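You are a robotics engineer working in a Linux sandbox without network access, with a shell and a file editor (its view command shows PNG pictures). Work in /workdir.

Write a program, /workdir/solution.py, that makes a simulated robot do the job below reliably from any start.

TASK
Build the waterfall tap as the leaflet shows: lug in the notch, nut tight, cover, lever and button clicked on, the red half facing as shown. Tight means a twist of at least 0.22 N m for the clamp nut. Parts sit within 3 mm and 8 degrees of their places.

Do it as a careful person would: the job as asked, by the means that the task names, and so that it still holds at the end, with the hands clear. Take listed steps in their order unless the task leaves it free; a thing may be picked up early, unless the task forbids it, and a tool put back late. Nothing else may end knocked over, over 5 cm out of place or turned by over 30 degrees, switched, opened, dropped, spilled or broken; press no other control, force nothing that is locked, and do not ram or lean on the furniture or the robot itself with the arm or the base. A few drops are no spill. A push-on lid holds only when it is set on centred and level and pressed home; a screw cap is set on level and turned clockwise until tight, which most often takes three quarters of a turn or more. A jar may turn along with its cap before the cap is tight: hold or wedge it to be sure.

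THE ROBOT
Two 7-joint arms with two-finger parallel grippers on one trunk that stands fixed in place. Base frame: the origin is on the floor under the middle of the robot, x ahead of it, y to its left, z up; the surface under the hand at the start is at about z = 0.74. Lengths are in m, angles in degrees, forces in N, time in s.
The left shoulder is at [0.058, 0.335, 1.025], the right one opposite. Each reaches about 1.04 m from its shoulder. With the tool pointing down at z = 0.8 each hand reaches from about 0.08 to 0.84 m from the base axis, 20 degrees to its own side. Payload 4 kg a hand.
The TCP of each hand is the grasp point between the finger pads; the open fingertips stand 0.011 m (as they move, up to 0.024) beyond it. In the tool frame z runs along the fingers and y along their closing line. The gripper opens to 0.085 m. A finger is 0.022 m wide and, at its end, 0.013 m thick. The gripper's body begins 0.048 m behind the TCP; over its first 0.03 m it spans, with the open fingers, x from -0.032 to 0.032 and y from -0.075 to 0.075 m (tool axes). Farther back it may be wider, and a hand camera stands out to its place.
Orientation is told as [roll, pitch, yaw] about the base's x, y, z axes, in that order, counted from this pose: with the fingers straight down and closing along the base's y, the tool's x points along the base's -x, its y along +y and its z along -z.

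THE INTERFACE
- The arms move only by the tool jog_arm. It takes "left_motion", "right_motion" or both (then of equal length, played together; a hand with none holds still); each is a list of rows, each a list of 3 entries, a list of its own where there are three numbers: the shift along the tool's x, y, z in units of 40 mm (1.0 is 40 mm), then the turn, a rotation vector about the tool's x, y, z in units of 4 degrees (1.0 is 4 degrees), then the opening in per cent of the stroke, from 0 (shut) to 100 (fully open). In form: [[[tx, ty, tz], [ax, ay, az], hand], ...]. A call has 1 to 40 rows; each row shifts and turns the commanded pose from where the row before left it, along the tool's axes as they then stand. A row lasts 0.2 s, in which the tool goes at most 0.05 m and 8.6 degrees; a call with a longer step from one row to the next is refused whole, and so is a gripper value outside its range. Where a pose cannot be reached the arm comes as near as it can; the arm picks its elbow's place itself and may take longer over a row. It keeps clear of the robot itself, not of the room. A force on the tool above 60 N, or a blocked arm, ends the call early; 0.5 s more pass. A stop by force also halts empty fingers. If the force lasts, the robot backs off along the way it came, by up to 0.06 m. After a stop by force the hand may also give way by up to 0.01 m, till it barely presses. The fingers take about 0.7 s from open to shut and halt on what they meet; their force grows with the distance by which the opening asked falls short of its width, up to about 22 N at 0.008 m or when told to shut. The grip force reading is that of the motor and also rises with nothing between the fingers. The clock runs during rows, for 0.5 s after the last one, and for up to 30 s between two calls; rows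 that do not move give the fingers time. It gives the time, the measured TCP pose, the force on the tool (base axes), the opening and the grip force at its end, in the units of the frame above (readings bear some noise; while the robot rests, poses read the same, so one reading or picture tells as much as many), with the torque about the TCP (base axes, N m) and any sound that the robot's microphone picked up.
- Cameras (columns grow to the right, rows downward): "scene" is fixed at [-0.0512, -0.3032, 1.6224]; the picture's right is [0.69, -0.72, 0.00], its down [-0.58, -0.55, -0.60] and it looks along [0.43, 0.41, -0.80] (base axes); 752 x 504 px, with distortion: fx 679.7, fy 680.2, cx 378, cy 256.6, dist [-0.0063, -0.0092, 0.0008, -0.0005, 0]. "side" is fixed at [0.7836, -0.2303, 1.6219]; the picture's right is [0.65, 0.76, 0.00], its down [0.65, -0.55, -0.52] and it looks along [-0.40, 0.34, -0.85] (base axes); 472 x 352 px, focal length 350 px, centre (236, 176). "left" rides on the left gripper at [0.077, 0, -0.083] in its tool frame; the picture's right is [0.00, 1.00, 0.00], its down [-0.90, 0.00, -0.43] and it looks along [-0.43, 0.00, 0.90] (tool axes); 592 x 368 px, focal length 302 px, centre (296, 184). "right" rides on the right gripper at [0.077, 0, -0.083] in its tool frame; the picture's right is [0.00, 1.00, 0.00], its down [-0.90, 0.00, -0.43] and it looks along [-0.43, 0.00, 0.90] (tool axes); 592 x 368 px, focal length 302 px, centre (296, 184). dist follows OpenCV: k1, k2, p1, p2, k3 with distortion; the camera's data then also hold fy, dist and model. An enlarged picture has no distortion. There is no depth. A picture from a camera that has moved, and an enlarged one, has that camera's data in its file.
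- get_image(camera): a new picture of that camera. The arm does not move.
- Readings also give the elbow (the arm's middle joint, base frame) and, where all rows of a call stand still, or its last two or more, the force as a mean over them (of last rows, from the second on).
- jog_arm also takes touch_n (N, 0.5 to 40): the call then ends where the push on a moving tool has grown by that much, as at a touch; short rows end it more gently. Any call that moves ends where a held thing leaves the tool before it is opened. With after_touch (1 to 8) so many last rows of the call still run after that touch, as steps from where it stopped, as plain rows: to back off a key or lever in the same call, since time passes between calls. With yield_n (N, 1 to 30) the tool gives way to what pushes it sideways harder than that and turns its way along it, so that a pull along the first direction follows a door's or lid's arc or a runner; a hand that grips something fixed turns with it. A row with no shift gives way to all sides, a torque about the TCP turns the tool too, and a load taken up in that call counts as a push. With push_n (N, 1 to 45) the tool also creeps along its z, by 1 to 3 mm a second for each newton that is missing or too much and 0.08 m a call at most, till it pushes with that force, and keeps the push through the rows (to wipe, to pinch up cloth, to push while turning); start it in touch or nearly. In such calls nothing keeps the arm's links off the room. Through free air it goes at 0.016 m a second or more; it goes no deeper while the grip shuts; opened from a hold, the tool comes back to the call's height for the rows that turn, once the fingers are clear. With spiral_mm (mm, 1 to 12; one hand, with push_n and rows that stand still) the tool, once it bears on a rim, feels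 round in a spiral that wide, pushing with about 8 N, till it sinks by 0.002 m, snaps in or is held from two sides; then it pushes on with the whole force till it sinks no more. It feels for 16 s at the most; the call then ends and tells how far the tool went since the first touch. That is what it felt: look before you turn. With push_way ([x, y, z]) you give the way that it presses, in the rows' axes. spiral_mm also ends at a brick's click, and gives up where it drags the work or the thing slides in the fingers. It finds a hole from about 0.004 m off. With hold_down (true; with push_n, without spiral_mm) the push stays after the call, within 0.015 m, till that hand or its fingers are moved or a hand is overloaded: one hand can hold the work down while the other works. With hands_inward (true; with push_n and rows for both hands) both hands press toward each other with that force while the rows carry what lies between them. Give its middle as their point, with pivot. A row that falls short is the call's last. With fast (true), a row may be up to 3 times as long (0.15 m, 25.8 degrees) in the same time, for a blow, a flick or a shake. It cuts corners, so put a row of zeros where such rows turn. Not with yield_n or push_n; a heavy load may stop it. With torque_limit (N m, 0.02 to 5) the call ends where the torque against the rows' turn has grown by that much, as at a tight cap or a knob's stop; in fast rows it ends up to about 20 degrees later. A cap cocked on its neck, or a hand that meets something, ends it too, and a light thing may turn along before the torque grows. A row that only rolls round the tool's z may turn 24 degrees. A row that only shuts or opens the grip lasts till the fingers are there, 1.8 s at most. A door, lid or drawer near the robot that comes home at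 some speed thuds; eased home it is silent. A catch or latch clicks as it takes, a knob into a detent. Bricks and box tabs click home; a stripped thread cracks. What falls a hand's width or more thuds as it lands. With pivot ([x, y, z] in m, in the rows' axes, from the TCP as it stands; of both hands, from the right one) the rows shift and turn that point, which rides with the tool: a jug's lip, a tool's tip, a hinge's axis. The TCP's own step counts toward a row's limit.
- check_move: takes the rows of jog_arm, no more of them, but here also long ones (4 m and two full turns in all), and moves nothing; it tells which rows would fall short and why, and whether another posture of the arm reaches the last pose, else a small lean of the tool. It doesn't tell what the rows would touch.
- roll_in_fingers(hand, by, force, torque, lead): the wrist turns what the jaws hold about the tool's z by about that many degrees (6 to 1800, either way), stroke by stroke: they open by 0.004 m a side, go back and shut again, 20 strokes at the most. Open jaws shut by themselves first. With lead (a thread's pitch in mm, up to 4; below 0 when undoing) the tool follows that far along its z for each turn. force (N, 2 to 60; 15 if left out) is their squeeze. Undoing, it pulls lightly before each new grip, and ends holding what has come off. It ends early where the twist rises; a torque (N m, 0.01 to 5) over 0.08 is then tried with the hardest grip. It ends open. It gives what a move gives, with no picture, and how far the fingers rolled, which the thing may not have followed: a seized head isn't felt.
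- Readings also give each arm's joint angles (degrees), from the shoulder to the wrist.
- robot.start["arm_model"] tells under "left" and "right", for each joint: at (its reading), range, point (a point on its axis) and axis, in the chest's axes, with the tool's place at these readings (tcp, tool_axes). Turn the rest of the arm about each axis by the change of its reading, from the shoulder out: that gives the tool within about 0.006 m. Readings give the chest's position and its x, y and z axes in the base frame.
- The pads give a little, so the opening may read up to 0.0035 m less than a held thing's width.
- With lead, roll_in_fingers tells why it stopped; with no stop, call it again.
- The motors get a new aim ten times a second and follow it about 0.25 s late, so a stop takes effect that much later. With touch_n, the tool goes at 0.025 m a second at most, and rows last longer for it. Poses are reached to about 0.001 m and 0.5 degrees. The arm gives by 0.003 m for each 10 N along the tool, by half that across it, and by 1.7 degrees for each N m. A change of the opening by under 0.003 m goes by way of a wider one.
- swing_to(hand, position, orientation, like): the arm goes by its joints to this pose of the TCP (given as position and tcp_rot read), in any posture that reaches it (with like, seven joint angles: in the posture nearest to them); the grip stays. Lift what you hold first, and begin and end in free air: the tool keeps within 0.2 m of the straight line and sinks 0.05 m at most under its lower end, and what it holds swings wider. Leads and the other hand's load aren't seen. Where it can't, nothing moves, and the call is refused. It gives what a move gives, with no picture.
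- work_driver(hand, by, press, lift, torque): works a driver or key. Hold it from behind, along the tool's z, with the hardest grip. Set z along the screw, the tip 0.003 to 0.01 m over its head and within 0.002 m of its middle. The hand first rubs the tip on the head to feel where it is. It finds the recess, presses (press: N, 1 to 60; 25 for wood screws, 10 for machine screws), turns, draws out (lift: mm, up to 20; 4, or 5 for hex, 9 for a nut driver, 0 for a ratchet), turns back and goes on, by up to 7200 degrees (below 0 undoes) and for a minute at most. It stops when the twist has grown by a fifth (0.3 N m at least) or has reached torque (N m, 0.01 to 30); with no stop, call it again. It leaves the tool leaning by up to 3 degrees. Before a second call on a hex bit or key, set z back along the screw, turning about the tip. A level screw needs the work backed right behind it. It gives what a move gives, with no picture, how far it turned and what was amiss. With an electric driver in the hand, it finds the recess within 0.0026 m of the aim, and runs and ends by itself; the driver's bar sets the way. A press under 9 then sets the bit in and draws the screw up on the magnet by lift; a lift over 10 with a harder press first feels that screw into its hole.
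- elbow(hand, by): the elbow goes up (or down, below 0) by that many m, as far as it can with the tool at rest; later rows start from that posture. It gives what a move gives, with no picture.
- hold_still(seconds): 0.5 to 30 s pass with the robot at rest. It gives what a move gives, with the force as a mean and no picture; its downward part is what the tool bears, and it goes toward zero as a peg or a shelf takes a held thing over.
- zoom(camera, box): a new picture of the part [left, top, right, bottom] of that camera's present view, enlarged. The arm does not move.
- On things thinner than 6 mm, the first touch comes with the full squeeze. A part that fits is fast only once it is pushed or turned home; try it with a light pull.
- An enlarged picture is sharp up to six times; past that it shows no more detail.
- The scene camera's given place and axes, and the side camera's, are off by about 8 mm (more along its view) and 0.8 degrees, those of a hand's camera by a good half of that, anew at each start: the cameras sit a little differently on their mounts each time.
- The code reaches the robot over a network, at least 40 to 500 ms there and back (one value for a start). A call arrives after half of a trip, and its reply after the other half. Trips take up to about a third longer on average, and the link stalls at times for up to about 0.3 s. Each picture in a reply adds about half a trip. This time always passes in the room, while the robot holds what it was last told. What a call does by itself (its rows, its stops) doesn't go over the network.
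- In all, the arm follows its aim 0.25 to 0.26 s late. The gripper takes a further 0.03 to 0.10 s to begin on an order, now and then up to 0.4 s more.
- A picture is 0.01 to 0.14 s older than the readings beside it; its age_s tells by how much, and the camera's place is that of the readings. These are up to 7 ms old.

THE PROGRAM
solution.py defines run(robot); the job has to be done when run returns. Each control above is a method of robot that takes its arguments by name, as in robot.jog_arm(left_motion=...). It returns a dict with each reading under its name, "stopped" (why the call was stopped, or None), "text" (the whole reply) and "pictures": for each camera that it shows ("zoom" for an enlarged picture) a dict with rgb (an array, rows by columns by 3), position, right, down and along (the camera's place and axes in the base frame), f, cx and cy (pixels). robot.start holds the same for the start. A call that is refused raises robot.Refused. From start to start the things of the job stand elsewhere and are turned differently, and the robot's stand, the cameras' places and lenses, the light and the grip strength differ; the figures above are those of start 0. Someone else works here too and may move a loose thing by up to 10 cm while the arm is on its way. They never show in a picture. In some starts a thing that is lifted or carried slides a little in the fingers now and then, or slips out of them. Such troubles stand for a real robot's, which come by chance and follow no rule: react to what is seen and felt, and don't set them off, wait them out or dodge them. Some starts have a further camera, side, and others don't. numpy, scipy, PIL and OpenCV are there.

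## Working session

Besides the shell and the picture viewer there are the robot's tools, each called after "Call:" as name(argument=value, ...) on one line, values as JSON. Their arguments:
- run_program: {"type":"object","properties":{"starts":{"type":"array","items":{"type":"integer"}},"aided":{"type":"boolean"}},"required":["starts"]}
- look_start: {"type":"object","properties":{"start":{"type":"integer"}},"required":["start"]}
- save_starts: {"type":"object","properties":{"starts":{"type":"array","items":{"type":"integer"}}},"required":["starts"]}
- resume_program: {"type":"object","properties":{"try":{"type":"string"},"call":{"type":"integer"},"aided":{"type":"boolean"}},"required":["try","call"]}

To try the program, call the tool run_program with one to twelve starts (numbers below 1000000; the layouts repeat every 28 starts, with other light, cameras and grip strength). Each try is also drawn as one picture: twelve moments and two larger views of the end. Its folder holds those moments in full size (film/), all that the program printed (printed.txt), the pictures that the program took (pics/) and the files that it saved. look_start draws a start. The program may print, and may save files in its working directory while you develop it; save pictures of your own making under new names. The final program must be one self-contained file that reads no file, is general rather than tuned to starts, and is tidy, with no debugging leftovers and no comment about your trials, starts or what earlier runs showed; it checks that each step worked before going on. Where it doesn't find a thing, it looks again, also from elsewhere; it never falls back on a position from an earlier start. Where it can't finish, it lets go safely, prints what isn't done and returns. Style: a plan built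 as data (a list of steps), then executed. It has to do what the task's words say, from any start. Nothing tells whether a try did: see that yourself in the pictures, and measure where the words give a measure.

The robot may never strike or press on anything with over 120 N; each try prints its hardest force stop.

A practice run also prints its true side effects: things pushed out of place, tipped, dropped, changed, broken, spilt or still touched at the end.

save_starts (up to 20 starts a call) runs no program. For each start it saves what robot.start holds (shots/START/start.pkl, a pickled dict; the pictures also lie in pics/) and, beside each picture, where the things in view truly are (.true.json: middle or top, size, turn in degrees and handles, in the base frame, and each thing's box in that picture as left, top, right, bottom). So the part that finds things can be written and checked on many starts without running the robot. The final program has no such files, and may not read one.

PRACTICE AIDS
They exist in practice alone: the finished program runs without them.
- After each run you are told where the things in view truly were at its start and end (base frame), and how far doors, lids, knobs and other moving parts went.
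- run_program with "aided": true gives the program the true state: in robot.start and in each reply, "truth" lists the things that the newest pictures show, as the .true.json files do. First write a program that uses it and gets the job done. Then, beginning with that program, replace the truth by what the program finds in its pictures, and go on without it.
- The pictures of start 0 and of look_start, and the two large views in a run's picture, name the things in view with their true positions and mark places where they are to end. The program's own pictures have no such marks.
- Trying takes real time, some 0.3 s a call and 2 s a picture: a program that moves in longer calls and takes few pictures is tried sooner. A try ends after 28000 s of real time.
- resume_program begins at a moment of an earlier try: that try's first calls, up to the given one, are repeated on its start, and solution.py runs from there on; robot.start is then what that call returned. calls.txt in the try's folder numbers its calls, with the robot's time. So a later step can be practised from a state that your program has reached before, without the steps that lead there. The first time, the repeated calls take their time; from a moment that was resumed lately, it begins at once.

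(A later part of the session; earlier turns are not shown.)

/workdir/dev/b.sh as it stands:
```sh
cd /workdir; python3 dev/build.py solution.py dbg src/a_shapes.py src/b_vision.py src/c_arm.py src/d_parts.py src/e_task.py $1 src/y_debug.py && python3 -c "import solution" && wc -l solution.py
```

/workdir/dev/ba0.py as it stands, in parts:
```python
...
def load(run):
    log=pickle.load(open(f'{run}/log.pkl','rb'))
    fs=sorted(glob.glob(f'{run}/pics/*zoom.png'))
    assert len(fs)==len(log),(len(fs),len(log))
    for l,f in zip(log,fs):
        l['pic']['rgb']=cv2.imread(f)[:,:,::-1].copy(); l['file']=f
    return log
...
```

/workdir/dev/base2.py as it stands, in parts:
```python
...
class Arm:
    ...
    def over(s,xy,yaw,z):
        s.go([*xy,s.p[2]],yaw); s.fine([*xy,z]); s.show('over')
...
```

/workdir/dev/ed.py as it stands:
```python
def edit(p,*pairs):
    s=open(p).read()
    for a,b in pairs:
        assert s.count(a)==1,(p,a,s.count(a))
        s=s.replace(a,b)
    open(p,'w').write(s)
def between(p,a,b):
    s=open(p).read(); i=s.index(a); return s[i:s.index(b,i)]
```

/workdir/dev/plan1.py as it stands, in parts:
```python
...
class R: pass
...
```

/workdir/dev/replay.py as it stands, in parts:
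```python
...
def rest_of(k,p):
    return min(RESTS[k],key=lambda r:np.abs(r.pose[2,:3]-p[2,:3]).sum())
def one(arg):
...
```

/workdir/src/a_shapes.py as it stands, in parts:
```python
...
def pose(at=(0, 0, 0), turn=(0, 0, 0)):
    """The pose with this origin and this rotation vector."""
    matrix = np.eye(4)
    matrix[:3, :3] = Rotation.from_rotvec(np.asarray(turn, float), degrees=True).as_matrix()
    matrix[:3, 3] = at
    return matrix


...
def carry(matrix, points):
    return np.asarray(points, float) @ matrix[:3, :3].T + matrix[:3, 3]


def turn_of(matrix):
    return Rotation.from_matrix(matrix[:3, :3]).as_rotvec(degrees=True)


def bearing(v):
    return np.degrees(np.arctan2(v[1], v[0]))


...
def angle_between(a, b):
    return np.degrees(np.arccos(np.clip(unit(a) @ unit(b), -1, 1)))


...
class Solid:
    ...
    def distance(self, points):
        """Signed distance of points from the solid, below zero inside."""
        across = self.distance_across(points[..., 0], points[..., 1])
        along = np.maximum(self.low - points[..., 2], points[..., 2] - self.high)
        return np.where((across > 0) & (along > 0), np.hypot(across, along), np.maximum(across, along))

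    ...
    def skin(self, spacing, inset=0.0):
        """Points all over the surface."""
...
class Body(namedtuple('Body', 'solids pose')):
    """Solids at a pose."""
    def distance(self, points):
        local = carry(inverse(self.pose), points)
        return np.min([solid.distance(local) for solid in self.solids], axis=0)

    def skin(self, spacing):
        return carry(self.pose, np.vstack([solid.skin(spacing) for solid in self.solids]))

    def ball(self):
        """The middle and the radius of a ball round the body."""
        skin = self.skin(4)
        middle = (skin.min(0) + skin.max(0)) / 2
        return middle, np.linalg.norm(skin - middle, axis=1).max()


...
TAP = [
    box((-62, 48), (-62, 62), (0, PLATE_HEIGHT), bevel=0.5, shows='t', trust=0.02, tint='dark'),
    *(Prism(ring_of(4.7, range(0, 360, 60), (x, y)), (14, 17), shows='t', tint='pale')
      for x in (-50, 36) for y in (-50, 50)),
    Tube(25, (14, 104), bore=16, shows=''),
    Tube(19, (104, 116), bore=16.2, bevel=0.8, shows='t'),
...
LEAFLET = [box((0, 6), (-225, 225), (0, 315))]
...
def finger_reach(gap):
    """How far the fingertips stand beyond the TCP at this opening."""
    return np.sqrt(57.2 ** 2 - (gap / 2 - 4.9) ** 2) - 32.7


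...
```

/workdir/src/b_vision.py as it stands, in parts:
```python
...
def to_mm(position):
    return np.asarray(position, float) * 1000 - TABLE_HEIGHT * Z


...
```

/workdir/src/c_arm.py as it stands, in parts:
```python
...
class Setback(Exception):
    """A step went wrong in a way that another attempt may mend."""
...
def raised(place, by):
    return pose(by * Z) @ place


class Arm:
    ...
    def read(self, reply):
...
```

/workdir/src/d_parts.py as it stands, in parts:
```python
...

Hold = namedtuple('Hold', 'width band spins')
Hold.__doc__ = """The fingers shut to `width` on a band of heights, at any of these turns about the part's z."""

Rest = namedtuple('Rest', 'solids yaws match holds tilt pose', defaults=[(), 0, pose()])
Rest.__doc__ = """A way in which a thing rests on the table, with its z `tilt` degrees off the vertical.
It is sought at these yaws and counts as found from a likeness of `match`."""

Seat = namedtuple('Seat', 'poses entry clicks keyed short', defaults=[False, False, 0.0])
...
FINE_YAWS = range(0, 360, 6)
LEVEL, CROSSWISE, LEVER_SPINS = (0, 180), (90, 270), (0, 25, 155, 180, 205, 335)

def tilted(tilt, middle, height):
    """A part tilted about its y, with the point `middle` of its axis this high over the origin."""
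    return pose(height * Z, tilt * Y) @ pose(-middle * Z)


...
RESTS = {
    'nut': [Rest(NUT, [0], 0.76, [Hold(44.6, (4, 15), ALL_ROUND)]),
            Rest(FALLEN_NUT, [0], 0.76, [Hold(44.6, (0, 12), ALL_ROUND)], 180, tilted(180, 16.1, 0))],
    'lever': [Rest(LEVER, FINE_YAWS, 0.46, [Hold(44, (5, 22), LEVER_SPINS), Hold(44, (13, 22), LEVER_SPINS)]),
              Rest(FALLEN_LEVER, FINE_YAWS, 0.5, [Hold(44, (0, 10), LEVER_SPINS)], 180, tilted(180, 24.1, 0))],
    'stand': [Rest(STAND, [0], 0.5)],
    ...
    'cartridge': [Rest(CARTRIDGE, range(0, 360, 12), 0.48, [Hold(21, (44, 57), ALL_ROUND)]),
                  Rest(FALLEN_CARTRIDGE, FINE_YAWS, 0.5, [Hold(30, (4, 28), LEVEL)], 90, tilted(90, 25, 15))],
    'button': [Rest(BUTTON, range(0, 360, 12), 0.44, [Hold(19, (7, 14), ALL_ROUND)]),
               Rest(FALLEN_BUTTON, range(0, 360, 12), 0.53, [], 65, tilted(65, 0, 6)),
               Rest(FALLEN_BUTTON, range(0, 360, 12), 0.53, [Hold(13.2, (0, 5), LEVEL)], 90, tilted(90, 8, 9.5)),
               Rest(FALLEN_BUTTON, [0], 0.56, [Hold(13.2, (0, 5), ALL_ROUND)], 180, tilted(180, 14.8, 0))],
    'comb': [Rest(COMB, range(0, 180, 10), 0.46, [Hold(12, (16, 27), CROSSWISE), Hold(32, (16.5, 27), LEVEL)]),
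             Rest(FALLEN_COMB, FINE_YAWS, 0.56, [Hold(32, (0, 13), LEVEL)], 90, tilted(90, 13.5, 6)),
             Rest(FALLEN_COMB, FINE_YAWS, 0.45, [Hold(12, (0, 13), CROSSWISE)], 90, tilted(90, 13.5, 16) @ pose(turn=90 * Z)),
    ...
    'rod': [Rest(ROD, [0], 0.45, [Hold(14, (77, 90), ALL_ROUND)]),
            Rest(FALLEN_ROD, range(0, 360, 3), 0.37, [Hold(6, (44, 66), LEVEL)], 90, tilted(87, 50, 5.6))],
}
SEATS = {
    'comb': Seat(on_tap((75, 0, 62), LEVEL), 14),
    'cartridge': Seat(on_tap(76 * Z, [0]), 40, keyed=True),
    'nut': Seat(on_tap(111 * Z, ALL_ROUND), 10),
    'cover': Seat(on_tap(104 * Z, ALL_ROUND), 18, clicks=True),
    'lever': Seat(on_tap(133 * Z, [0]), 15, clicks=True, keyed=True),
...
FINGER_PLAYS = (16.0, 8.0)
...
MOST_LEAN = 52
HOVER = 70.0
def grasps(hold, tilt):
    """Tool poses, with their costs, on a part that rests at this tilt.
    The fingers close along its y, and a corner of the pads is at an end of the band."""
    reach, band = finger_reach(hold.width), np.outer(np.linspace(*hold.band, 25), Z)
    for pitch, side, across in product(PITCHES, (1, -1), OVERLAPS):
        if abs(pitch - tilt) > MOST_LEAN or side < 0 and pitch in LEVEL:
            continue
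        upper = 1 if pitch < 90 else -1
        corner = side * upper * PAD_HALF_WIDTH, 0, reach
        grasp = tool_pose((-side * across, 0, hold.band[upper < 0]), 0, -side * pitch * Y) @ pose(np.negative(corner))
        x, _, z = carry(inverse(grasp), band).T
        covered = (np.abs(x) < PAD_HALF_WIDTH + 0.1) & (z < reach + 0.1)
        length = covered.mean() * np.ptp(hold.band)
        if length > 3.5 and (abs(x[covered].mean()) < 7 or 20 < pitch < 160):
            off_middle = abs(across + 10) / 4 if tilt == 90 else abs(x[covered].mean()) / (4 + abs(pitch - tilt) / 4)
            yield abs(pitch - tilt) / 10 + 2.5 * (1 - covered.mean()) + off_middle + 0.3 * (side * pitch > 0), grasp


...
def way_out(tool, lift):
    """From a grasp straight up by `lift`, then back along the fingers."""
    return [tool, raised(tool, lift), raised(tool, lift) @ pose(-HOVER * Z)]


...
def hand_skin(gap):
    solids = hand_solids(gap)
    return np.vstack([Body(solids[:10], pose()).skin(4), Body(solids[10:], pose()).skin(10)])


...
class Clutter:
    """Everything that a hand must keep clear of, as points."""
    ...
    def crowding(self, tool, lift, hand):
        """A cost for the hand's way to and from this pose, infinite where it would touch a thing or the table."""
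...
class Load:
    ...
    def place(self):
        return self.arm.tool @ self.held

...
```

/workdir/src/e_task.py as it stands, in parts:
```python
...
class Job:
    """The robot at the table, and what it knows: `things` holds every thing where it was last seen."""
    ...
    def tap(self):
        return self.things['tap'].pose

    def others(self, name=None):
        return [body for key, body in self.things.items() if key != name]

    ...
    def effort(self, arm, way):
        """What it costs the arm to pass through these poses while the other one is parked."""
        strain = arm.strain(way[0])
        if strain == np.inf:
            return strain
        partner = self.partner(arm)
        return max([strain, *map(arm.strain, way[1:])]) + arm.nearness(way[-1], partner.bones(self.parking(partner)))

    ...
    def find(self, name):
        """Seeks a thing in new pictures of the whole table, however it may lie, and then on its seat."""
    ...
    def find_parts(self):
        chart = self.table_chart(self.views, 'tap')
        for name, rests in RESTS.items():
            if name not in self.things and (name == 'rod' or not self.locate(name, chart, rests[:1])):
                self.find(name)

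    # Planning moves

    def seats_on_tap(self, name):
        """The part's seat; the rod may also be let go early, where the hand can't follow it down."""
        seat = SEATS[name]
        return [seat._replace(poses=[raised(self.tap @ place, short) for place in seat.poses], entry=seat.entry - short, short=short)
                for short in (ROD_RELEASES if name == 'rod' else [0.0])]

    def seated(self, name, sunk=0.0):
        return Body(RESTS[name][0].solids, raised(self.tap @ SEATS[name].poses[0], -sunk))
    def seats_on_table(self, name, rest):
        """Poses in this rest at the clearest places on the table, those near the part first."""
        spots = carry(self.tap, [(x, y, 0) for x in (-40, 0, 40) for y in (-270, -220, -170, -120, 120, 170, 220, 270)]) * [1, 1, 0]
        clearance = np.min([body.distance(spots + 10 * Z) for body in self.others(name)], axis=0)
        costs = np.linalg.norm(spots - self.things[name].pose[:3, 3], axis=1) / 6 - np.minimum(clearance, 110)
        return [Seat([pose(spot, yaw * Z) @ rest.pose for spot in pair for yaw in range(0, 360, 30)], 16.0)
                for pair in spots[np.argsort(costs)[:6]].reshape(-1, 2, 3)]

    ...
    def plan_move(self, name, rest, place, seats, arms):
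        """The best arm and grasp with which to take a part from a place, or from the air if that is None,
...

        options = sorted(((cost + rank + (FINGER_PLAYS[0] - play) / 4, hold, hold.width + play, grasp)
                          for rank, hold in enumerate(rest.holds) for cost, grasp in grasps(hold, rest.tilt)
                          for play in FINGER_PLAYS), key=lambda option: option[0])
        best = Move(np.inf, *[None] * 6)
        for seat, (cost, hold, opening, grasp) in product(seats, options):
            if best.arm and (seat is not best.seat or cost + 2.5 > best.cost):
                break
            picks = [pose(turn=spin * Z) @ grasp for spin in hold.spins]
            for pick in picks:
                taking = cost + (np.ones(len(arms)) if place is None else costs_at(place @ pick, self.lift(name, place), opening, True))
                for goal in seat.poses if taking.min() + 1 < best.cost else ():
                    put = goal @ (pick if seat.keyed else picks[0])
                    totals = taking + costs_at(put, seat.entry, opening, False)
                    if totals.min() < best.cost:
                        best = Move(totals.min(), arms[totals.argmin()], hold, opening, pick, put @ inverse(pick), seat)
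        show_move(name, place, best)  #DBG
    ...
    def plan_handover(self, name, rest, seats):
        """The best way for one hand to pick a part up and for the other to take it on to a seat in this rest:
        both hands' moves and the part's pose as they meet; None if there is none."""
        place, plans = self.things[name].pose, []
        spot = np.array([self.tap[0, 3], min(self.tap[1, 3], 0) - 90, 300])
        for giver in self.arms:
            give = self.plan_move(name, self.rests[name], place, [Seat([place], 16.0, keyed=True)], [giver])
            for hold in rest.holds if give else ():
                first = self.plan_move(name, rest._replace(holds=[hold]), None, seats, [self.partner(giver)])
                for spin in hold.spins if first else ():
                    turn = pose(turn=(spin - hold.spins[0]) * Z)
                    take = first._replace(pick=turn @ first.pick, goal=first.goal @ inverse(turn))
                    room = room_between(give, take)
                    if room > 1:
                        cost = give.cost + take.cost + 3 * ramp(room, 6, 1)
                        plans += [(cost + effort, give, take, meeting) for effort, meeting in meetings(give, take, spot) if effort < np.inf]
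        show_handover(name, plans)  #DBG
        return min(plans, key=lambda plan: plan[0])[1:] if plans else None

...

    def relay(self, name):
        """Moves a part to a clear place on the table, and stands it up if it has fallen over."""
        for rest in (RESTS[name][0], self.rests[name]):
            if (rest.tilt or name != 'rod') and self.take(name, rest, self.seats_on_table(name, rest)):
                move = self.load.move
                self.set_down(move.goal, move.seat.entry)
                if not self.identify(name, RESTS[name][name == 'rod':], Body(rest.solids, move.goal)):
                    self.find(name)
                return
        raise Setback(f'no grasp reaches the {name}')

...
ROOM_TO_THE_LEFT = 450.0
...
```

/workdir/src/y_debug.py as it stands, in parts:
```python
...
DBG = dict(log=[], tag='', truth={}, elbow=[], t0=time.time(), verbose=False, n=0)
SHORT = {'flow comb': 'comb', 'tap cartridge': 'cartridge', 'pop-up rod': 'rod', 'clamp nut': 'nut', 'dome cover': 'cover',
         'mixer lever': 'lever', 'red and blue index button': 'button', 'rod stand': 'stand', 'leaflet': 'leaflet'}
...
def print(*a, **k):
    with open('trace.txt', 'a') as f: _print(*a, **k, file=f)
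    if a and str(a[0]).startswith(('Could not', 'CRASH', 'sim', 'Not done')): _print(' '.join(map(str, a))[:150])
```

```bash
cd /workdir; cat src/b_vision.py; cat dev/plan1.py; ls runs | tail -30
```

```text
# ---------------------------------------------------------------- pictures

CAMERA_PLACE = np.array([77.0, 0.0, -83.0])
CAMERA_AXES = np.array([[0, 1, 0], [-0.9026, 0, -0.4306], [-0.4306, 0, 0.9026]]).T
FAINT_EDGE = 0.03


def to_mm(position):
    return np.asarray(position, float) * 1000 - TABLE_HEIGHT * Z


def ramp(value, low, high):
    return np.clip((value - low) / (high - low), 0, 1)


def sample(image, uv):
    """The image's values at these pixel positions, of any array shape."""
    flat = uv.reshape(-1, 2).astype(np.float32)
    grid = np.resize(flat, (len(flat) // 1000 + 1, 1000, 2))
    values = cv2.remap(image, grid, None, cv2.INTER_LINEAR, borderMode=cv2.BORDER_REPLICATE)
    return values.reshape(-1, *image.shape[2:])[:len(flat)].reshape(uv.shape[:-1] + image.shape[2:])


def edge_field(image, faint):
    """Edges as vectors at twice the angle of their normals, nearly of unit length where distinct."""
    gx, gy = (cv2.Sobel(image, cv2.CV_32F, *order, scale=1 / 8) for order in ((1, 0), (0, 1)))
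    xx, yy, xy = (gx * gx).sum(2), (gy * gy).sum(2), (gx * gy).sum(2)
    return np.dstack([xx - yy, 2 * xy]) / (xx + yy + faint ** 2)[..., None]


def thinned(points, count):
    return points[np.random.default_rng(0).permutation(len(points))[:count]]


def doubled(normals):
    return np.stack([normals[..., 0] ** 2 - normals[..., 1] ** 2, 2 * normals[..., 0] * normals[..., 1]], -1)


class View:
    """A hand camera's picture. `mount` holds the camera's error on its hand, shared by all its views."""

    def __init__(self, picture, tool, gap, mount):
        self.tool, self.mount = tool, mount
        self.hand = Body(hand_solids(gap), tool)
        told = pose(to_mm(picture['position']))
        told[:3, :3] = Rotation.from_matrix(np.array([picture[k] for k in ('right', 'down', 'along')]).T).as_matrix()
        self.socket = tool @ pose(CAMERA_PLACE)
        self.aim = inverse(self.socket) @ told
        self.focal, self.centre = picture['f'], np.array([picture['cx'], picture['cy']]) - 0.5
        self.image = np.log(cv2.GaussianBlur(picture['rgb'].astype(np.float32), (0, 0), 1.0) + 25)
        self.size = np.array(self.image.shape[1::-1])
        self.field = edge_field(self.image, FAINT_EDGE)
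        self.tints = self.find_tints()

    def find_tints(self):
        """How surely each pixel has each tint, most of them told against the colour of the table."""
        red, green, blue = np.moveaxis(self.image, 2, 0)
        warmth = red - blue
        wood = (warmth > np.percentile(warmth, 40)) & (green > np.percentile(green, 25))
        r, g, b = np.median(self.image[wood], axis=0)
        return {'red': ramp(red - green - (r - g), 0.2, 0.45),
                'brown': ramp(red - green - (r - g), 0.02, 0.12),
                'blue': ramp(-warmth, 0.25, 0.5),
                'grey': ramp(r - b - warmth, 0.3 * (r - b), 0.7 * (r - b) + 0.02),
                'yellow': ramp(green - blue - (g - b), 0.05, 0.25),
                'dark': ramp(g - green, 0.15, 0.45) * ramp(r - b - warmth, 0, 0.5 * (r - b) + 0.02),
                'pale': ramp(g - green, 0.6, 0.3)}

    @property
    def camera(self):
        return self.socket @ pose(self.mount[:3], self.mount[3:]) @ self.aim

    def project(self, points):
        local = carry(inverse(self.camera), points)
        return self.centre + self.focal * local[..., :2] / np.maximum(local[..., 2:], 1e-3)

    def scale_at(self, point):
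        """Pixels to the mm at this point."""
        return self.focal / np.linalg.norm(point - self.camera[:3, 3])

    def frames(self, uv):
        return ((uv > 2) & (uv < self.size - 3)).all(-1)

    def shows(self, points, bodies):
        """Which points lie in the picture with nothing in front of them."""
        shown = self.frames(self.project(points))
        shown[shown] = in_sight(points[shown], self.camera[:3, 3], bodies)
        shown[shown] = in_sight(points[shown], self.camera[:3, 3], [self.hand], lambda far: far - SIGHT_STEPS[22:])
        return shown

    def edges(self, body, others, spacing):
        """The body's edges that this view can see: points in its frame, pixels, normals and solids' numbers."""
        eye = carry(inverse(body.pose), self.camera[:3, 3])
        edges = np.vstack([at_height(solid.edges(eye, spacing), i) for i, solid in enumerate(body.solids)])
        edges = edges[self.shows(carry(body.pose, edges[:, :3]), [body, *others])]
        uv = self.project(carry(body.pose, edges[:, :3]))
        ways = self.project(carry(body.pose, edges[:, :3] + edges[:, 3:6])) - uv
        broadside = np.linalg.norm(ways, axis=1) > 0.3 * self.scale_at(body.pose[:3, 3])
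        return edges[broadside, :3], uv[broadside], unit(ways[broadside, ::-1] * [1, -1]), edges[broadside, 6].astype(int)


SIGHT_STEPS = np.r_[0.8, 1.5, 2.5, np.arange(4, 40, 2), np.arange(40, 170, 4)]


def in_sight(points, eye, bodies, depths=lambda far: SIGHT_STEPS):
    far = np.linalg.norm(eye - points, axis=1, keepdims=True)
    rays = points[:, None] + unit(eye - points)[:, None] * np.maximum(depths(far), 0)[..., None]
    free = np.ones(len(points), bool)
    for body in bodies:
        free[free] = body.distance(rays[free]).min(axis=1, initial=1) > -0.15
    return free


# ---------------------------------------------------------------- searching the table

class Chart:
    """A part of the table as several views show it from above, at any height."""

    def __init__(self, views, middle, span, margin, cell, screens=()):
        """Things are sought within `span` of the middle and may stand out by `margin`.
        What lies behind the hand or one of the screens in a view doesn't count."""
        self.cell, self.screens, self.border = cell, screens, int(margin / cell) + 2
        halves = [int(half / cell) + self.border for half in np.broadcast_to(span, 2)]
        self.sheet = middle[:2] + cell * np.stack(np.meshgrid(*(np.arange(-n, n + 1) for n in halves)), -1)
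        self.grid = self.sheet[self.border:-self.border, self.border:-self.border]
        self.views, self.layers = views, {}
        self.sources = [self.prepare(view) for view in views]

    def prepare(self, view):
        """The view's colours and tints, smoothed to the cell's size, and where nothing hides the table."""
        clear = np.zeros(view.size[::-1], np.float32)
        clear[3:-3, 3:-3] = 1
        for body in [Body(view.hand.solids[:10], view.tool), *self.screens]:
            for solid in body.solids:
                outline = view.project(carry(body.pose, solid.skin(12)))
                cv2.fillConvexPoly(clear, cv2.convexHull(np.clip(outline, -3e3, 3e3).astype(np.int32)), 0)
        blur = 0.4 * self.cell * view.focal / view.camera[2, 3]
        maps = np.dstack([view.image, *view.tints.values()])
        return cv2.GaussianBlur(maps, (0, 0), blur), cv2.erode(clear, np.ones((5, 5)))

    def layer(self, height):
        """The mean over the views of the edge field and of the tints at this height."""
        if height not in self.layers:
            total, count = 0, 0
            points = np.dstack([self.sheet, np.full(self.sheet.shape[:2], height)])
            for view, (maps, clear) in zip(self.views, self.sources):
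                uv = view.project(points).astype(np.float32)
                weight = cv2.remap(clear, uv, None, cv2.INTER_NEAREST)[..., None]
                flat = cv2.remap(maps, uv, None, cv2.INTER_LINEAR)
                field = cv2.GaussianBlur(edge_field(flat[..., :3].copy(), 0.09), (0, 0), 0.6)
                total, count = total + weight * np.dstack([field, flat[..., 3:]]), count + weight
            mean = np.moveaxis(total / np.maximum(count, 1), 2, 0)
            self.layers[height] = dict(zip(('cos', 'sin', *self.views[0].tints), np.ascontiguousarray(mean)))
        return self.layers[height]

    def pattern(self, body):
        """What the body looks like from above: level edges, points of each tint, and the table round it."""
        eye = body.pose[:3, 3] + 3000 * Z
        edges = np.vstack([s.edges(carry(inverse(body.pose), eye), self.cell) for s in body.solids])
        points, ways = carry(body.pose, edges[:, :3]), edges[:, 3:] @ body.pose[:3, :3].T
        keep = (np.abs(ways[:, 2]) < 0.7) & (points[:, 2] > 2) & in_sight(points, eye, [body])
        patches = {}
        for solid in filter(lambda s: s.tint, body.solids):
            skin = carry(body.pose, solid.skin(1.5 * self.cell, inset=0.5))
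            patches.setdefault(solid.tint, []).extend(skin[body.distance(skin + 1.5 * Z) > 1])
        patches = {tint: np.array(skin)[in_sight(np.array(skin), eye, [body])] for tint, skin in patches.items() if skin}
        outline = cv2.convexHull(body.skin(4)[:, :2].astype(np.float32))[:, 0]
        around = at_height(np.vstack([outline + 9 * heading(angle)[:2] for angle in range(0, 360, 30)]), 0)
        around = around[[cv2.pointPolygonTest(outline, tuple(p[:2]), True) < -7 for p in around]]
        patches = {tint: thinned(skin, 40) for tint, skin in patches.items() if len(skin)}
        return points[keep], unit(ways[keep]), patches, thinned(around, 30)

    def respond(self, points, name, weights=1.0):
        """For every cell, the weighted mean of one map over these points placed there."""
        rows, columns = self.grid.shape[:2]
        total = np.zeros((rows, columns), np.float32)
        corners = np.clip(np.round(points[:, :2] / self.cell).astype(int) + self.border, 0, 2 * self.border)
        for (x, y), height, weight in zip(corners, np.round(points[:, 2] / 3) * 3, np.resize(weights, len(points)).tolist()):
            total += weight * self.layer(height)[name][y:y + rows, x:x + columns]
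        return total / len(points)

    def search(self, body, yaws, allowed=None, count=1):
        """The likeliest poses, with their scores, of a body that rests as given, turned by any of these yaws."""
        points, ways, patches, around = self.pattern(body)
        scores = []
        for yaw in yaws:
            spin = pose(turn=yaw * Z)
            wanted = -doubled(carry(spin, ways))
            edge = sum(self.respond(carry(spin, points), name, wanted[:, i]) for i, name in enumerate(('cos', 'sin')))
            tints = [self.respond(carry(spin, skin), tint) for tint, skin in patches.items()]
            alone = 1 - 0.8 * self.respond(carry(spin, around), 'grey')
            scores.append(edge * alone * (0.25 + 0.75 * np.mean(tints, axis=0) if tints else 1))
        best, which = np.max(scores, axis=0), np.argmax(scores, axis=0)
        if allowed is not None:
            best[~allowed] = -1
        found = []
        for _ in range(count):
            cell = np.unravel_index(best.argmax(), best.shape)
            found.append((best[cell], pose([*self.grid[cell], 0], yaws[which[cell]] * Z) @ body.pose))
            best[np.linalg.norm(self.grid - self.grid[cell], axis=2) < 15] = -1
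        return found


# ---------------------------------------------------------------- fitting

def common_shift(view, uv, normals, reach):
    """The shift in pixels that brings most of these edges onto the picture's edges."""
    stride = max(1.0, reach / 14)
    field = cv2.GaussianBlur(view.field, (0, 0), 0.6 * stride)
    span = np.arange(-reach, reach + stride / 2, stride)
    shifts = np.stack(np.meshgrid(span, span), -1).reshape(-1, 2)
    agreement = (sample(field, uv + shifts[:, None]) * doubled(normals)).sum(2).mean(1)
    return shifts[np.argmax(agreement * (1 - 0.1 * (shifts ** 2).sum(1) / reach ** 2))]


def nearest_edges(view, uv, normals, reach):
    """How far along its normal each edge lies in the picture, and how distinct it is there."""
    span = np.arange(-np.ceil(reach) - 2, np.ceil(reach) + 3)
    lines = uv[:, None] + normals[:, None] * span[:, None]
    sideways = normals[:, None, ::-1] * [1, -1]
    profile = np.mean([sample(view.image, lines + k * sideways) for k in (-2, 0, 2)], axis=0)
    slope = np.linalg.norm(profile[:, 2:] - profile[:, :-2], axis=2) / 2
    before, here, after = slope[:, :-2], slope[:, 1:-1], slope[:, 2:]
    strength = here ** 2 / (here ** 2 + FAINT_EDGE ** 2)
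    merit = strength * here ** 0.3 * np.exp(-(span[2:-2] / reach) ** 2) * (here >= before) * (here >= after)
    pick = np.arange(len(uv)), merit.argmax(1)
    fraction = (after - before)[pick] / (2 * (2 * here - before - after)[pick] + 1e-9)
    return span[2:-2][pick[1]] + np.clip(fraction, -0.5, 0.5), strength[pick] * (merit[pick] > 0)


def fit(views, solids, model, spreads, others=(), slack=3.0, spacing=1.5):
    """Finds the values for which the pose model(values) puts the solids' edges on those in the views.

    The values start at zero and are expected within `spreads`; the edges may lie `slack` mm off.
    The whole outline is shifted into place first, then each solid's, then each bit of edge.
    """
    spreads = np.asarray(spreads, float)
    values = np.zeros(len(spreads))
    stages = [('whole', slack)] + [('solid', r) for r in (5.0, 3.0, 2.0) if r < slack / 3]
    for grain, reach in stages + [('edge', r) for r in (1.6, 1.2, 0.9, 0.7, 0.5, 0.5)]:
        body = Body(solids, model(values))
        marks = []
        for view in views:
            points, uv, normals, owners = view.edges(body, others, spacing)
            scale = view.scale_at(body.pose[:3, 3])
            if len(points) < 8:
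                continue
            if grain == 'edge':
                offsets, weights = nearest_edges(view, uv, normals, max(2.0, reach * scale))
                weights = 4 * weights * np.array([solid.trust for solid in solids])[owners]
            else:
                offsets, weights = np.zeros((2, len(uv)))
                for group in [owners == i for i in set(owners)] if grain == 'solid' else [owners >= 0]:
                    offsets[group] = normals[group] @ common_shift(view, uv[group], normals[group], reach * scale)
                    weights[group] = min(1.0, 30 / group.sum()) * (group.sum() >= 8)
            marks.append((view, points, uv + offsets[:, None] * normals, normals / scale, weights))
        if not marks:
            break

        def misses(trial):
            place = model(trial)
            return np.concatenate([((view.project(carry(place, points)) - goal) * normals).sum(1)
                                   for view, points, goal, normals, _ in marks])

        for _ in range(2):
            miss = misses(values)
            slopes = np.column_stack([misses(values + step) - miss for step in 0.01 * np.eye(len(values))]) / 0.01
            change = np.zeros(len(values))
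            for _ in range(6):
                weights = np.concatenate([mark[4] for mark in marks]) / (1 + ((miss + slopes @ change) / (0.4 * reach)) ** 2)
                change = -np.linalg.solve(slopes.T * weights @ slopes + np.diag(spreads ** -2),
                                          slopes.T * weights @ miss + values / spreads ** 2)
            values = values + change
    return model(values)


def scan(views, solids, places, others=()):
    """How well the solids' edges agree with the views at each of these poses, which lie near the first."""
    places, total, count = np.array(places), 0, 0
    for view in views:
        points, _, normals, _ = view.edges(Body(solids, places[0]), others, 1.2)
        if len(points):
            field = cv2.GaussianBlur(view.field, (0, 0), 0.35 * view.scale_at(places[0, :3, 3]))
            uv = view.project(points @ places[:, :3, :3].transpose(0, 2, 1) + places[:, None, :3, 3])
            total, count = total + (sample(field, uv) * doubled(normals)).sum((1, 2)), count + len(points)
    return total / max(count, 1) + np.zeros(len(places))


def likeness(views, body, others=()):
    """How well the views agree with the body where it is, from 0 to 1: edges in place, and tints."""
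    edges, tints = [], {}
    for view in views:
        points, uv, normals, _ = view.edges(body, others, 1.5)
        if len(points):
            reach = max(1.0, 0.5 * view.scale_at(body.pose[:3, 3]))
            lines = uv[:, None] + normals[:, None] * np.linspace(-reach, reach, 5)[:, None]
            edges.extend((sample(view.field, lines) * doubled(normals)[:, None]).sum(2).max(1))
        for solid in filter(lambda s: s.tint, body.solids):
            skin = carry(body.pose, solid.skin(3.0, inset=0.7))
            skin = skin[view.shows(skin, [body, *others])]
            tints.setdefault(solid.tint, []).extend(sample(view.tints[solid.tint], view.project(skin)))
    if len(edges) < 12:
        return 0.0
    tints = [np.mean(values) for values in tints.values() if len(values) > 3]
    return float(np.mean(edges) * (0.5 + 0.5 * np.mean(tints) if tints else 1))
exec(open('dev/lib.py').read())
exec(open('src/d_parts.py').read()); exec(open('src/e_task.py').read()); exec(open('src/y_debug.py').read()); print=_print
class R: pass
TAPS=pickle.load(open('dev/taps.pkl','rb'))
def shot_truth(n):
    T={}
    for f in glob.glob(f'shots/{n}/**/*.true.json',recursive=True):
        d=json.load(open(f))
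        for t in (d if isinstance(d,list) else d.get('things',[])): T[SHORT[t['name']]]=t
    return T
def mkjob(n):
    rb=R(); rb.start=pickle.load(open(f'shots/{n}/start.pkl','rb'))
    job=Job(rb); T,t=TAPS[n]; tr=shot_truth(n); job.things['tap']=Body(TAP,T); DBG['job']=job; job.arms[0].leftmost=T[1,3]+ROOM_TO_THE_LEFT
    if any(k not in tr for k in RESTS):
        r=sorted(glob.glob(f'runs/0[12]*_start{n}/log.pkl'))[-1]
        for l in pickle.load(open(r,'rb'))['log']:
            for x in l['truth'] or []: tr.setdefault(SHORT[x['name']],x)
    job.things['leaflet']=Body(LEAFLET,pose(to_mm(t['centre'])*[1,1,0],(t['yaw']+90)*Z)@pose(-96.5*X)@pose(turn=LEAFLET_LEAN*Y))
    for k in RESTS: job.things[k]=Body(RESTS[k][0].solids,true_place(tr[k])); job.rests[k]=RESTS[k][0]
    return job
globals()['show_move']=lambda *a:None
def seat(job,k): job.things[k]=job.seated(k,6*(k=='nut'))
def one(n):
    job=mkjob(n); o=f'{n} {job.tap[:2,3].round()}'; t0=time.time()
    for k in SEATS:
        m=job.plan_move(k,job.rests[k],job.things[k].pose,job.seats_on_tap(k),job.arms)
        if m: t=job.things[k].pose@m.pick; o+=f" | {k[:3]} {m.arm.side[0]} {m.cost:.1f}{' tight' if m.opening-m.hold.width<10 else ''} p{angle_between(t[:3,2],-Z):.0f}"+(f' high{m.seat.short}' if m.seat.short else '')
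        else: o+=f' | {k} NONE'
        seat(job,k)
    return o+f' {time.time()-t0:.0f}s'
if __name__=='__main__':
    from multiprocessing import Pool
    for o in Pool(2).map(one,[int(n) for n in sys.argv[1].split(',')] if len(sys.argv)>1 else range(28),1): print(o)
028_start0
028_start1
028_start16
028_start20
028_start26
028_start3
028_start4
028_start5
028_start6
028_start7
029_start29
029_start30
029_start32
029_start33
029_start34
029_start36
029_start37
029_start38
029_start39
029_start40
030_start41
030_start42
030_start43
030_start45
030_start46
030_start47
030_start49
030_start50
030_start51
030_start52
```

```bash
cd /workdir; export OMP_NUM_THREADS=1 OPENBLAS_NUM_THREADS=1; grep -H "handover .* None\|no grasp" runs/030*/trace.txt | head -40; cat dev/lib.py | head -40
```

```text
runs/030_start41/trace.txt:[1176] handover comb None
runs/030_start41/trace.txt:Could not mend comb: no grasp reaches the comb
runs/030_start41/trace.txt:[1288] handover button None
runs/030_start41/trace.txt:Could not mend button: no grasp reaches the button
runs/030_start42/trace.txt:[1278] handover rod None
runs/030_start42/trace.txt:Could not mend rod: no grasp reaches the rod
runs/030_start45/trace.txt:[2175] handover rod None
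runs/030_start45/trace.txt:Could not mend rod: no grasp reaches the rod
runs/030_start49/trace.txt:[1816] handover rod None
runs/030_start49/trace.txt:Could not mend rod: no grasp reaches the rod
runs/030_start51/trace.txt:[1030] handover comb None
runs/030_start51/trace.txt:Could not mend comb: no grasp reaches the comb
runs/030_start52/trace.txt:[1073] handover comb None
runs/030_start52/trace.txt:Could not mend comb: no grasp reaches the comb
runs/030_start52/trace.txt:[1169] handover button None
runs/030_start52/trace.txt:Could not mend button: no grasp reaches the button
runs/030_start52/trace.txt:[1299] handover rod None
runs/030_start52/trace.txt:Could not mend rod: no grasp reaches the rod
import pickle,time,sys,glob,json,os
exec(''.join(open(f'/workdir/src/{n}.py').read() for n in ('a_shapes','b_vision','c_arm')))
SHORT = {'flow comb': 'comb', 'tap cartridge': 'cartridge', 'pop-up rod': 'rod', 'clamp nut': 'nut', 'dome cover': 'cover',
         'mixer lever': 'lever', 'red and blue index button': 'button', 'rod stand': 'stand', 'leaflet': 'leaflet'}
def true_place(t):
    name=SHORT[t['name']]; c = to_mm(t['centre']); yaw = t['yaw'] - 90
    back = {'lever': 22, 'cartridge': 1.5}.get(name, 0)
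    return pose([*(c - back * heading(yaw))[:2], t['foot_top_z'][0] * 1000 - TABLE_HEIGHT], yaw * Z)
def load(run,want=None,mounts=None):
    D=pickle.load(open(f'{run}/log.pkl','rb'))
    mounts=mounts or {'left':np.zeros(6),'right':np.zeros(6)}; V=[]
    truth={}
    for i,l in enumerate(D['log']):
        for t in l['truth'] or []:
            if t['name'] in SHORT: truth[SHORT[t['name']]]=t
        if want and not want(l['tag']): continue
        pic=dict(l['pic'],rgb=cv2.imdecode(l['png'],1))
        v=View(pic,l['tool'],l['gap'],mounts[l['side']]); v.tag=l['tag']; v.side=l['side']; v.rgb=pic['rgb']; v.truth=dict(truth); v.index=i; v.logged_mount=l['mount']; V.append(v)
    D['truth']=truth
    return D,V,mounts
def draw(v,bodies,others=(),spacing=1.5,text='',scale=1):
    im=cv2.resize(v.rgb[:,:,::-1],None,fx=scale,fy=scale,interpolation=cv2.INTER_CUBIC)
    for b in bodies:
        for u in v.edges(b,[o for o in [*others,*bodies] if o is not b],spacing)[1]:
            cv2.circle(im,tuple(np.round(((u+0.5)*scale-0.5)*8).astype(int)),9,(0,255,0) if b is bodies[0] else (255,0,255),-1,cv2.LINE_AA,3)
    cv2.putText(im,text,(4,20),0,0.65,(0,0,255),2)
    return im
def sheet(ims,cols,out='v/a.png',scale=1):
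    ims=[cv2.resize(i,None,fx=scale,fy=scale,interpolation=cv2.INTER_AREA) for i in ims]
    while len(ims)%cols: ims.append(0*ims[0])
    cv2.imwrite(out,np.vstack([np.hstack(ims[i:i+cols]) for i in range(0,len(ims),cols)]))
def runs(n): return sorted(glob.glob(f'runs/{n}_start*'),key=lambda r:int(r.split('start')[1]))
np.set_printoptions(precision=2,suppress=True,linewidth=200)
MODELS=dict(comb=COMB,cartridge=CARTRIDGE,nut=NUT,cover=COVER,lever=LEVER,button=BUTTON,rod=ROD,stand=STAND)
def cals():
    C=pickle.load(open('dev/cal019.pkl','rb')); C.update(pickle.load(open('dev/cal017.pkl','rb'))); return C
```

```bash
cd /workdir; export OMP_NUM_THREADS=1 OPENBLAS_NUM_THREADS=1; cat > dev/why.py <<'EOF'
exec(open('dev/replay.py').read().split("def one(arg)")[0])
from collections import Counter
def setup(arg):
    r,name,t=arg.split(':'); D=pickle.load(open(f'runs/{r}/log.pkl','rb')); n=int(r.split('start')[1])%28
    l=[l for l in D['log'] if l['time']<=float(t)+1 and 'things' in l][-1]
    rb=R(); rb.start=pickle.load(open(f'shots/{n}/start.pkl','rb')); job=Job(rb); DBG['job']=job
    for k,p in l['things'].items():
        if k in RESTS: job.rests[k]=rest_of(k,p)
        job.things[k]=Body({'tap':TAP,'leaflet':LEAFLET}.get(k) or job.rests[k].solids,p)
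    job.arms[0].leftmost=job.tap[1,3]+ROOM_TO_THE_LEFT
    c=to_mm([x for x in l['truth'] if SHORT[x['name']]==name][0]['centre'])
    p=min((p for k,p in l['bodies'] if k==name and rest_of(k,p).tilt==90 and p[2,3]<12),key=lambda p:np.linalg.norm(Body(rest_of(name,p).solids,p).ball()[0]-c))
    rest=job.rests[name]=rest_of(name,p); b=job.things[name]=Body(rest.solids,p)
    return job,name,rest,b
def why(arg):
    job,name,rest,b=setup(arg); place=b.pose; keys=[k for k in job.things if k!=name]
    o=f"{arg} tap {job.tap[:2,3].round()} at {(b.ball()[0][:2]-job.tap[:2,3]).round()} axis {bearing(place[:3,2]):.0f} "+str({k:((job.things[k].ball()[0][:2]-b.ball()[0][:2]).round().tolist()) for k in keys if job.things[k].distance(b.skin(3)).min()<90})+'\n'
    clutter=Clutter(job.others(name)); C=Counter()
    for hold in rest.holds:
        for cost,g in grasps(hold,rest.tilt):
            for spin in hold.spins:
                tool=place@pose(turn=spin*Z)@g; lean=angle_between(tool[:3,2],-Z)
                if lean>MOST_LEAN+3: C['lean']+=1; continue
                if min(job.effort(a,way_out(tool,16)) for a in job.arms)==np.inf: C['arm']+=1; continue
                for play in FINGER_PLAYS:
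                    h=hand_skin(hold.width+play)
                    if carry(tool,h)[:,2].min()<1.9: C['table']+=1; continue
                    if clutter.crowding(tool,16,h)==np.inf:
                        _,lifted,hover=way_out(tool,16); w=[tool,raised(tool,6),lifted,lifted@pose(-HOVER/3*Z),lifted@pose(-HOVER/1.5*Z),hover]
                        d={k:min(job.things[k].distance(carry(x,h)).min() for x in w) for k in keys}; k=min(d,key=d.get); C[k]+=1; continue
                    C['ok']+=1
    return o+'   '+str(dict(C))
if __name__=='__main__':
    from multiprocessing import Pool
    for o in Pool(2).map(why,sys.argv[1:],1): print(o)
EOF
python3 dev/why.py 030_start41:comb:1176 030_start41:button:1288 030_start42:rod:1278 030_start51:comb:1030 030_start52:comb:1073 030_start52:button:1169 2>&1 | tail -30
```

```text
multiprocessing.pool.RemoteTraceback: 
"""
Traceback (most recent call last):
  File "/workdir/dev/why.py", line 16, in why
    job,name,rest,b=setup(arg); place=b.pose; keys=[k for k in job.things if k!=name]
                    ~~~~~^^^^^
  File "/workdir/dev/why.py", line 12, in setup
    p=min((p for k,p in l['bodies'] if k==name and rest_of(k,p).tilt==90 and p[2,3]<12),key=lambda p:np.linalg.norm(Body(rest_of(name,p).solids,p).ball()[0]-c))
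ValueError: min() iterable argument is empty
"""

The above exception was the direct cause of the following exception:

Traceback (most recent call last):
  File "/workdir/dev/why.py", line 35, in <module>
    for o in Pool(2).map(why,sys.argv[1:],1): print(o)
             ~~~~~~~~~~~^^^^^^^^^^^^^^^^^^^^
ValueError: min() iterable argument is empty
```

```bash
cd /workdir; export OMP_NUM_THREADS=1 OPENBLAS_NUM_THREADS=1; for a in 030_start41:comb:1176 030_start41:button:1288 030_start42:rod:1278 030_start51:comb:1030 030_start52:comb:1073 030_start52:button:1169 030_start52:rod:1299 030_start49:rod:1816; do python3 dev/why.py $a 2>&1 | tail -2; done
```

```text
030_start41:comb:1176 tap [455. -81.] at [-137.  -65.] axis -171 {'tap': [107.0, 65.0]}
   {'arm': 32, 'lean': 108, 'table': 130, 'tap': 22}
030_start41:button:1288 tap [455. -81.] at [  44. -180.] axis -59 {'cartridge': [45.0, 60.0], 'lever': [-92.0, -25.0]}
   {'table': 36, 'lean': 32, 'cartridge': 24, 'arm': 2}
030_start42:rod:1278 tap [505. -30.] at [16. 57.] axis -2 {'tap': [-46.0, -57.0], 'stand': [107.0, 101.0], 'cartridge': [-58.0, 61.0]}
   {'arm': 69, 'lean': 136, 'table': 116, 'tap': 18}
    raise self._value
ValueError: min() iterable argument is empty
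030_start52:comb:1073 tap [455. -80.] at [-14. 294.] axis 110 {'nut': [54.0, -23.0]}
   {'arm': 32, 'lean': 108, 'table': 130, 'nut': 22}
030_start52:button:1169 tap [455. -80.] at [ -14. -228.] axis 64 {'lever': [24.0, -22.0], 'cover': [14.0, 108.0]}
   {'table': 36, 'lean': 32, 'lever': 24, 'arm': 2}
030_start52:rod:1299 tap [455. -80.] at [ -2. -58.] axis 177 {'tap': [-28.0, 58.0], 'cover': [2.0, -63.0]}
   {'arm': 68, 'lean': 136, 'table': 116, 'tap': 20}
030_start49:rod:1816 tap [405.  70.] at [ 67. 270.] axis 60 {'stand': [-61.0, -129.0], 'button': [-25.0, 17.0]}
   {'arm': 69, 'lean': 136, 'table': 116, 'button': 16, 'stand': 2}
```

```bash
cd /workdir; export OMP_NUM_THREADS=1 OPENBLAS_NUM_THREADS=1; cp -r src src_v5; cat > /tmp/e7.py <<'EOF'
exec(open('dev/ed.py').read())
edit('src/d_parts.py',
("""Hold = namedtuple('Hold', 'width band spins')
Hold.__doc__ = \"\"\"The fingers shut to `width` on a band of heights, at any of these turns about the part's z.\"\"\"
""","""Hold = namedtuple('Hold', 'width band spins axes', defaults=[pose()])
Hold.__doc__ = \"\"\"The fingers shut to `width` on a band of heights, at any of these turns about z.
Heights and turns are told in `axes`, a pose in the part's frame.\"\"\"
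"""),
("""It is sought at these yaws and counts as found from a likeness of `match`.\"\"\"""",
"""It is sought at these yaws and counts as found from a likeness of `match`.
A fallen part is handed over from its first hold; the others serve to move it aside.\"\"\""""),
("""[Hold(13.2, (0, 5), LEVEL)], 90, tilted(90, 8, 9.5)),""",
"""
                    [Hold(13.2, (0, 5), LEVEL), Hold(14.8, (-5, 5), CROSSWISE, pose(7.4 * Z, -90 * Y))], 90, tilted(90, 8, 9.5)),"""),
("""[Hold(32, (0, 13), LEVEL)], 90, tilted(90, 13.5, 6)),""",
"""
                  [Hold(32, (0, 13), LEVEL), Hold(27, (-3.5, 6), CROSSWISE, pose(13.5 * Z, -90 * Y))], 90, tilted(90, 13.5, 6)),"""),
("""[Hold(30, (4, 28), LEVEL)], 90""","""[Hold(30, (4, 28), LEVEL), Hold(30, (4, 28), ASLANT)], 90"""),
("""[Hold(6, (44, 66), LEVEL)], 90, tilted(87, 50, 5.6))],""","""
                 [Hold(6, (44, 66), LEVEL), Hold(14, (77, 88), LEVEL), Hold(6, (18, 40), LEVEL)], 90, tilted(87, 50, 5.6))],"""),
("""LEVEL, CROSSWISE, LEVER_SPINS = (0, 180), (90, 270), (0, 25, 155, 180, 205, 335)""",
"""LEVEL, CROSSWISE, ASLANT = (0, 180), (90, 270), (25, 155, 205, 335)"""),
("""Hold(44, (5, 22), LEVER_SPINS), Hold(44, (13, 22), LEVER_SPINS)""","""Hold(44, (5, 22), LEVEL + ASLANT), Hold(44, (13, 22), LEVEL + ASLANT)"""),
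("""Hold(44, (0, 10), LEVER_SPINS)""","""Hold(44, (0, 10), LEVEL + ASLANT)"""),
("""    reach, band = finger_reach(hold.width), np.outer(np.linspace(*hold.band, 25), Z)
""","""    reach, band = finger_reach(hold.width), np.outer(np.linspace(*hold.band, 25), Z)
    tilt += round(turn_of(hold.axes)[1])
"""),
)
edit('src/e_task.py',
("""            picks = [pose(turn=spin * Z) @ grasp for spin in hold.spins]""","""            picks = [hold.axes @ pose(turn=spin * Z) @ grasp for spin in hold.spins]"""),
("""        place, plans = self.things[name].pose, []
""","""        place, lying, plans = self.things[name].pose, self.rests[name], []
"""),
("""self.plan_move(name, self.rests[name], place, [Seat([place], 16.0, keyed=True)], [giver])""",
"""self.plan_move(name, lying._replace(holds=lying.holds[:1]), place, [Seat([place], 16.0, keyed=True)], [giver])"""),
("""    def relay(self, name):
        \"\"\"Moves a part to a clear place on the table, and stands it up if it has fallen over.\"\"\"
""","""    def put_aside(self, name):
        \"\"\"Moves a part to a clear place on the table, standing it up if it can; tells whether there was a way.\"\"\"
"""),
("""                    self.find(name)
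                return
        raise Setback(f'no grasp reaches the {name}')
""","""                    self.find(name)
                return True
        return False

    def relay(self, name):
        \"\"\"Puts a part aside or, where no grasp reaches it, a loose one next to it.\"\"\"
        skin = self.things[name].skin(4)
        gaps = {part: self.things[part].distance(skin).min() for part in SEATS if part in self.things and part not in self.fitted}
        if not any(self.put_aside(part) for part in sorted(gaps, key=gaps.get) if gaps[part] < 80):
            raise Setback(f'no grasp reaches the {name}')
"""),
)
EOF
python3 /tmp/e7.py; sed -i 's/, *$/,/' src/d_parts.py; sed -n 18,62p src/d_parts.py
cat > dev/why2.py <<'EOF'
exec(open('dev/why.py').read().split("def why(arg)")[0])
def one(arg):
    job,name,rest,b=setup(arg)
    m=job.plan_move(name,rest,b.pose,job.seats_on_table(name,rest),job.arms)
    return arg, m and (m.cost.round(1),m.hold.width,m.opening,round(angle_between((b.pose@m.pick)[:3,2],-Z)),(b.pose@m.pick)[:3,3]-b.ball()[0])
for a in sys.argv[1:]: print(*one(a))
EOF
python3 dev/why2.py 030_start41:comb:1176 030_start41:button:1288 030_start52:comb:1073 030_start52:button:1169 030_start49:rod:1816
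```

```text
Move = namedtuple('Move', 'cost arm hold opening pick goal seat')

ALL_ROUND = range(0, 360, 15)
FINE_YAWS = range(0, 360, 6)
LEVEL, CROSSWISE, ASLANT = (0, 180), (90, 270), (25, 155, 205, 335)


def tilted(tilt, middle, height):
    """A part tilted about its y, with the point `middle` of its axis this high over the origin."""
    return pose(height * Z, tilt * Y) @ pose(-middle * Z)


def on_tap(at, yaws):
    return [pose(at, yaw * Z) for yaw in yaws]


RESTS = {
    'nut': [Rest(NUT, [0], 0.76, [Hold(44.6, (4, 15), ALL_ROUND)]),
            Rest(FALLEN_NUT, [0], 0.76, [Hold(44.6, (0, 12), ALL_ROUND)], 180, tilted(180, 16.1, 0))],
    'lever': [Rest(LEVER, FINE_YAWS, 0.46, [Hold(44, (5, 22), LEVEL + ASLANT), Hold(44, (13, 22), LEVEL + ASLANT)]),
              Rest(FALLEN_LEVER, FINE_YAWS, 0.5, [Hold(44, (0, 10), LEVEL + ASLANT)], 180, tilted(180, 24.1, 0))],
    'stand': [Rest(STAND, [0], 0.5)],
    'cover': [Rest(COVER, [0], 0.48, [Hold(50, (4, 16), ALL_ROUND)]),
              Rest(FALLEN_COVER, [0], 0.5, [Hold(50, (0, 12), ALL_ROUND)], 180, tilted(180, 24.7, 0))],
    'cartridge': [Rest(CARTRIDGE, range(0, 360, 12), 0.48, [Hold(21, (44, 57), ALL_ROUND)]),
                  Rest(FALLEN_CARTRIDGE, FINE_YAWS, 0.5, [Hold(30, (4, 28), LEVEL), Hold(30, (4, 28), ASLANT)], 90, tilted(90, 25, 15))],
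    'button': [Rest(BUTTON, range(0, 360, 12), 0.44, [Hold(19, (7, 14), ALL_ROUND)]),
               Rest(FALLEN_BUTTON, range(0, 360, 12), 0.53, [], 65, tilted(65, 0, 6)),
               Rest(FALLEN_BUTTON, range(0, 360, 12), 0.53,
                    [Hold(13.2, (0, 5), LEVEL), Hold(14.8, (-5, 5), CROSSWISE, pose(7.4 * Z, -90 * Y))], 90, tilted(90, 8, 9.5)),
               Rest(FALLEN_BUTTON, [0], 0.56, [Hold(13.2, (0, 5), ALL_ROUND)], 180, tilted(180, 14.8, 0))],
    'comb': [Rest(COMB, range(0, 180, 10), 0.46, [Hold(12, (16, 27), CROSSWISE), Hold(32, (16.5, 27), LEVEL)]),
             Rest(FALLEN_COMB, FINE_YAWS, 0.56,
                  [Hold(32, (0, 13), LEVEL), Hold(27, (-3.5, 6), CROSSWISE, pose(13.5 * Z, -90 * Y))], 90, tilted(90, 13.5, 6)),
             Rest(FALLEN_COMB, FINE_YAWS, 0.45, [Hold(12, (0, 13), CROSSWISE)], 90, tilted(90, 13.5, 16) @ pose(turn=90 * Z)),
             Rest(FALLEN_COMB, range(0, 180, 6), 0.56, [Hold(32, (0, 13), LEVEL)], 180, tilted(180, 27, 0))],
    'rod': [Rest(ROD, [0], 0.45, [Hold(14, (77, 90), ALL_ROUND)]),
            Rest(FALLEN_ROD, range(0, 360, 3), 0.37,
                 [Hold(6, (44, 66), LEVEL), Hold(14, (77, 88), LEVEL), Hold(6, (18, 40), LEVEL)], 90, tilted(87, 50, 5.6))],
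}
SEATS = {
    'comb': Seat(on_tap((75, 0, 62), LEVEL), 14),
    'cartridge': Seat(on_tap(76 * Z, [0]), 40, keyed=True),
    'nut': Seat(on_tap(111 * Z, ALL_ROUND), 10),
    'cover': Seat(on_tap(104 * Z, ALL_ROUND), 18, clicks=True),
030_start41:comb:1176 (np.float64(4.1), 27, 43.0, 0, array([ 0. ,  0. , 20.3]))
030_start41:button:1288 (np.float64(3.6), 14.8, 30.8, 0, array([-1. ,  0.5, 19.3]))
030_start52:comb:1073 (np.float64(4.1), 27, 43.0, 0, array([ 0. ,  0. , 20.3]))
030_start52:button:1169 (np.float64(6.3), 14.8, 30.8, 0, array([-5.6,  1.8, 19.3]))
030_start49:rod:1816 (np.float64(6.9), 14, 30.0, 3, array([13.9, 25.3, 20.2]))
```

```bash
cd /workdir; export OMP_NUM_THREADS=1 OPENBLAS_NUM_THREADS=1; sh dev/b.sh
```

```text
1734 solution.py
```

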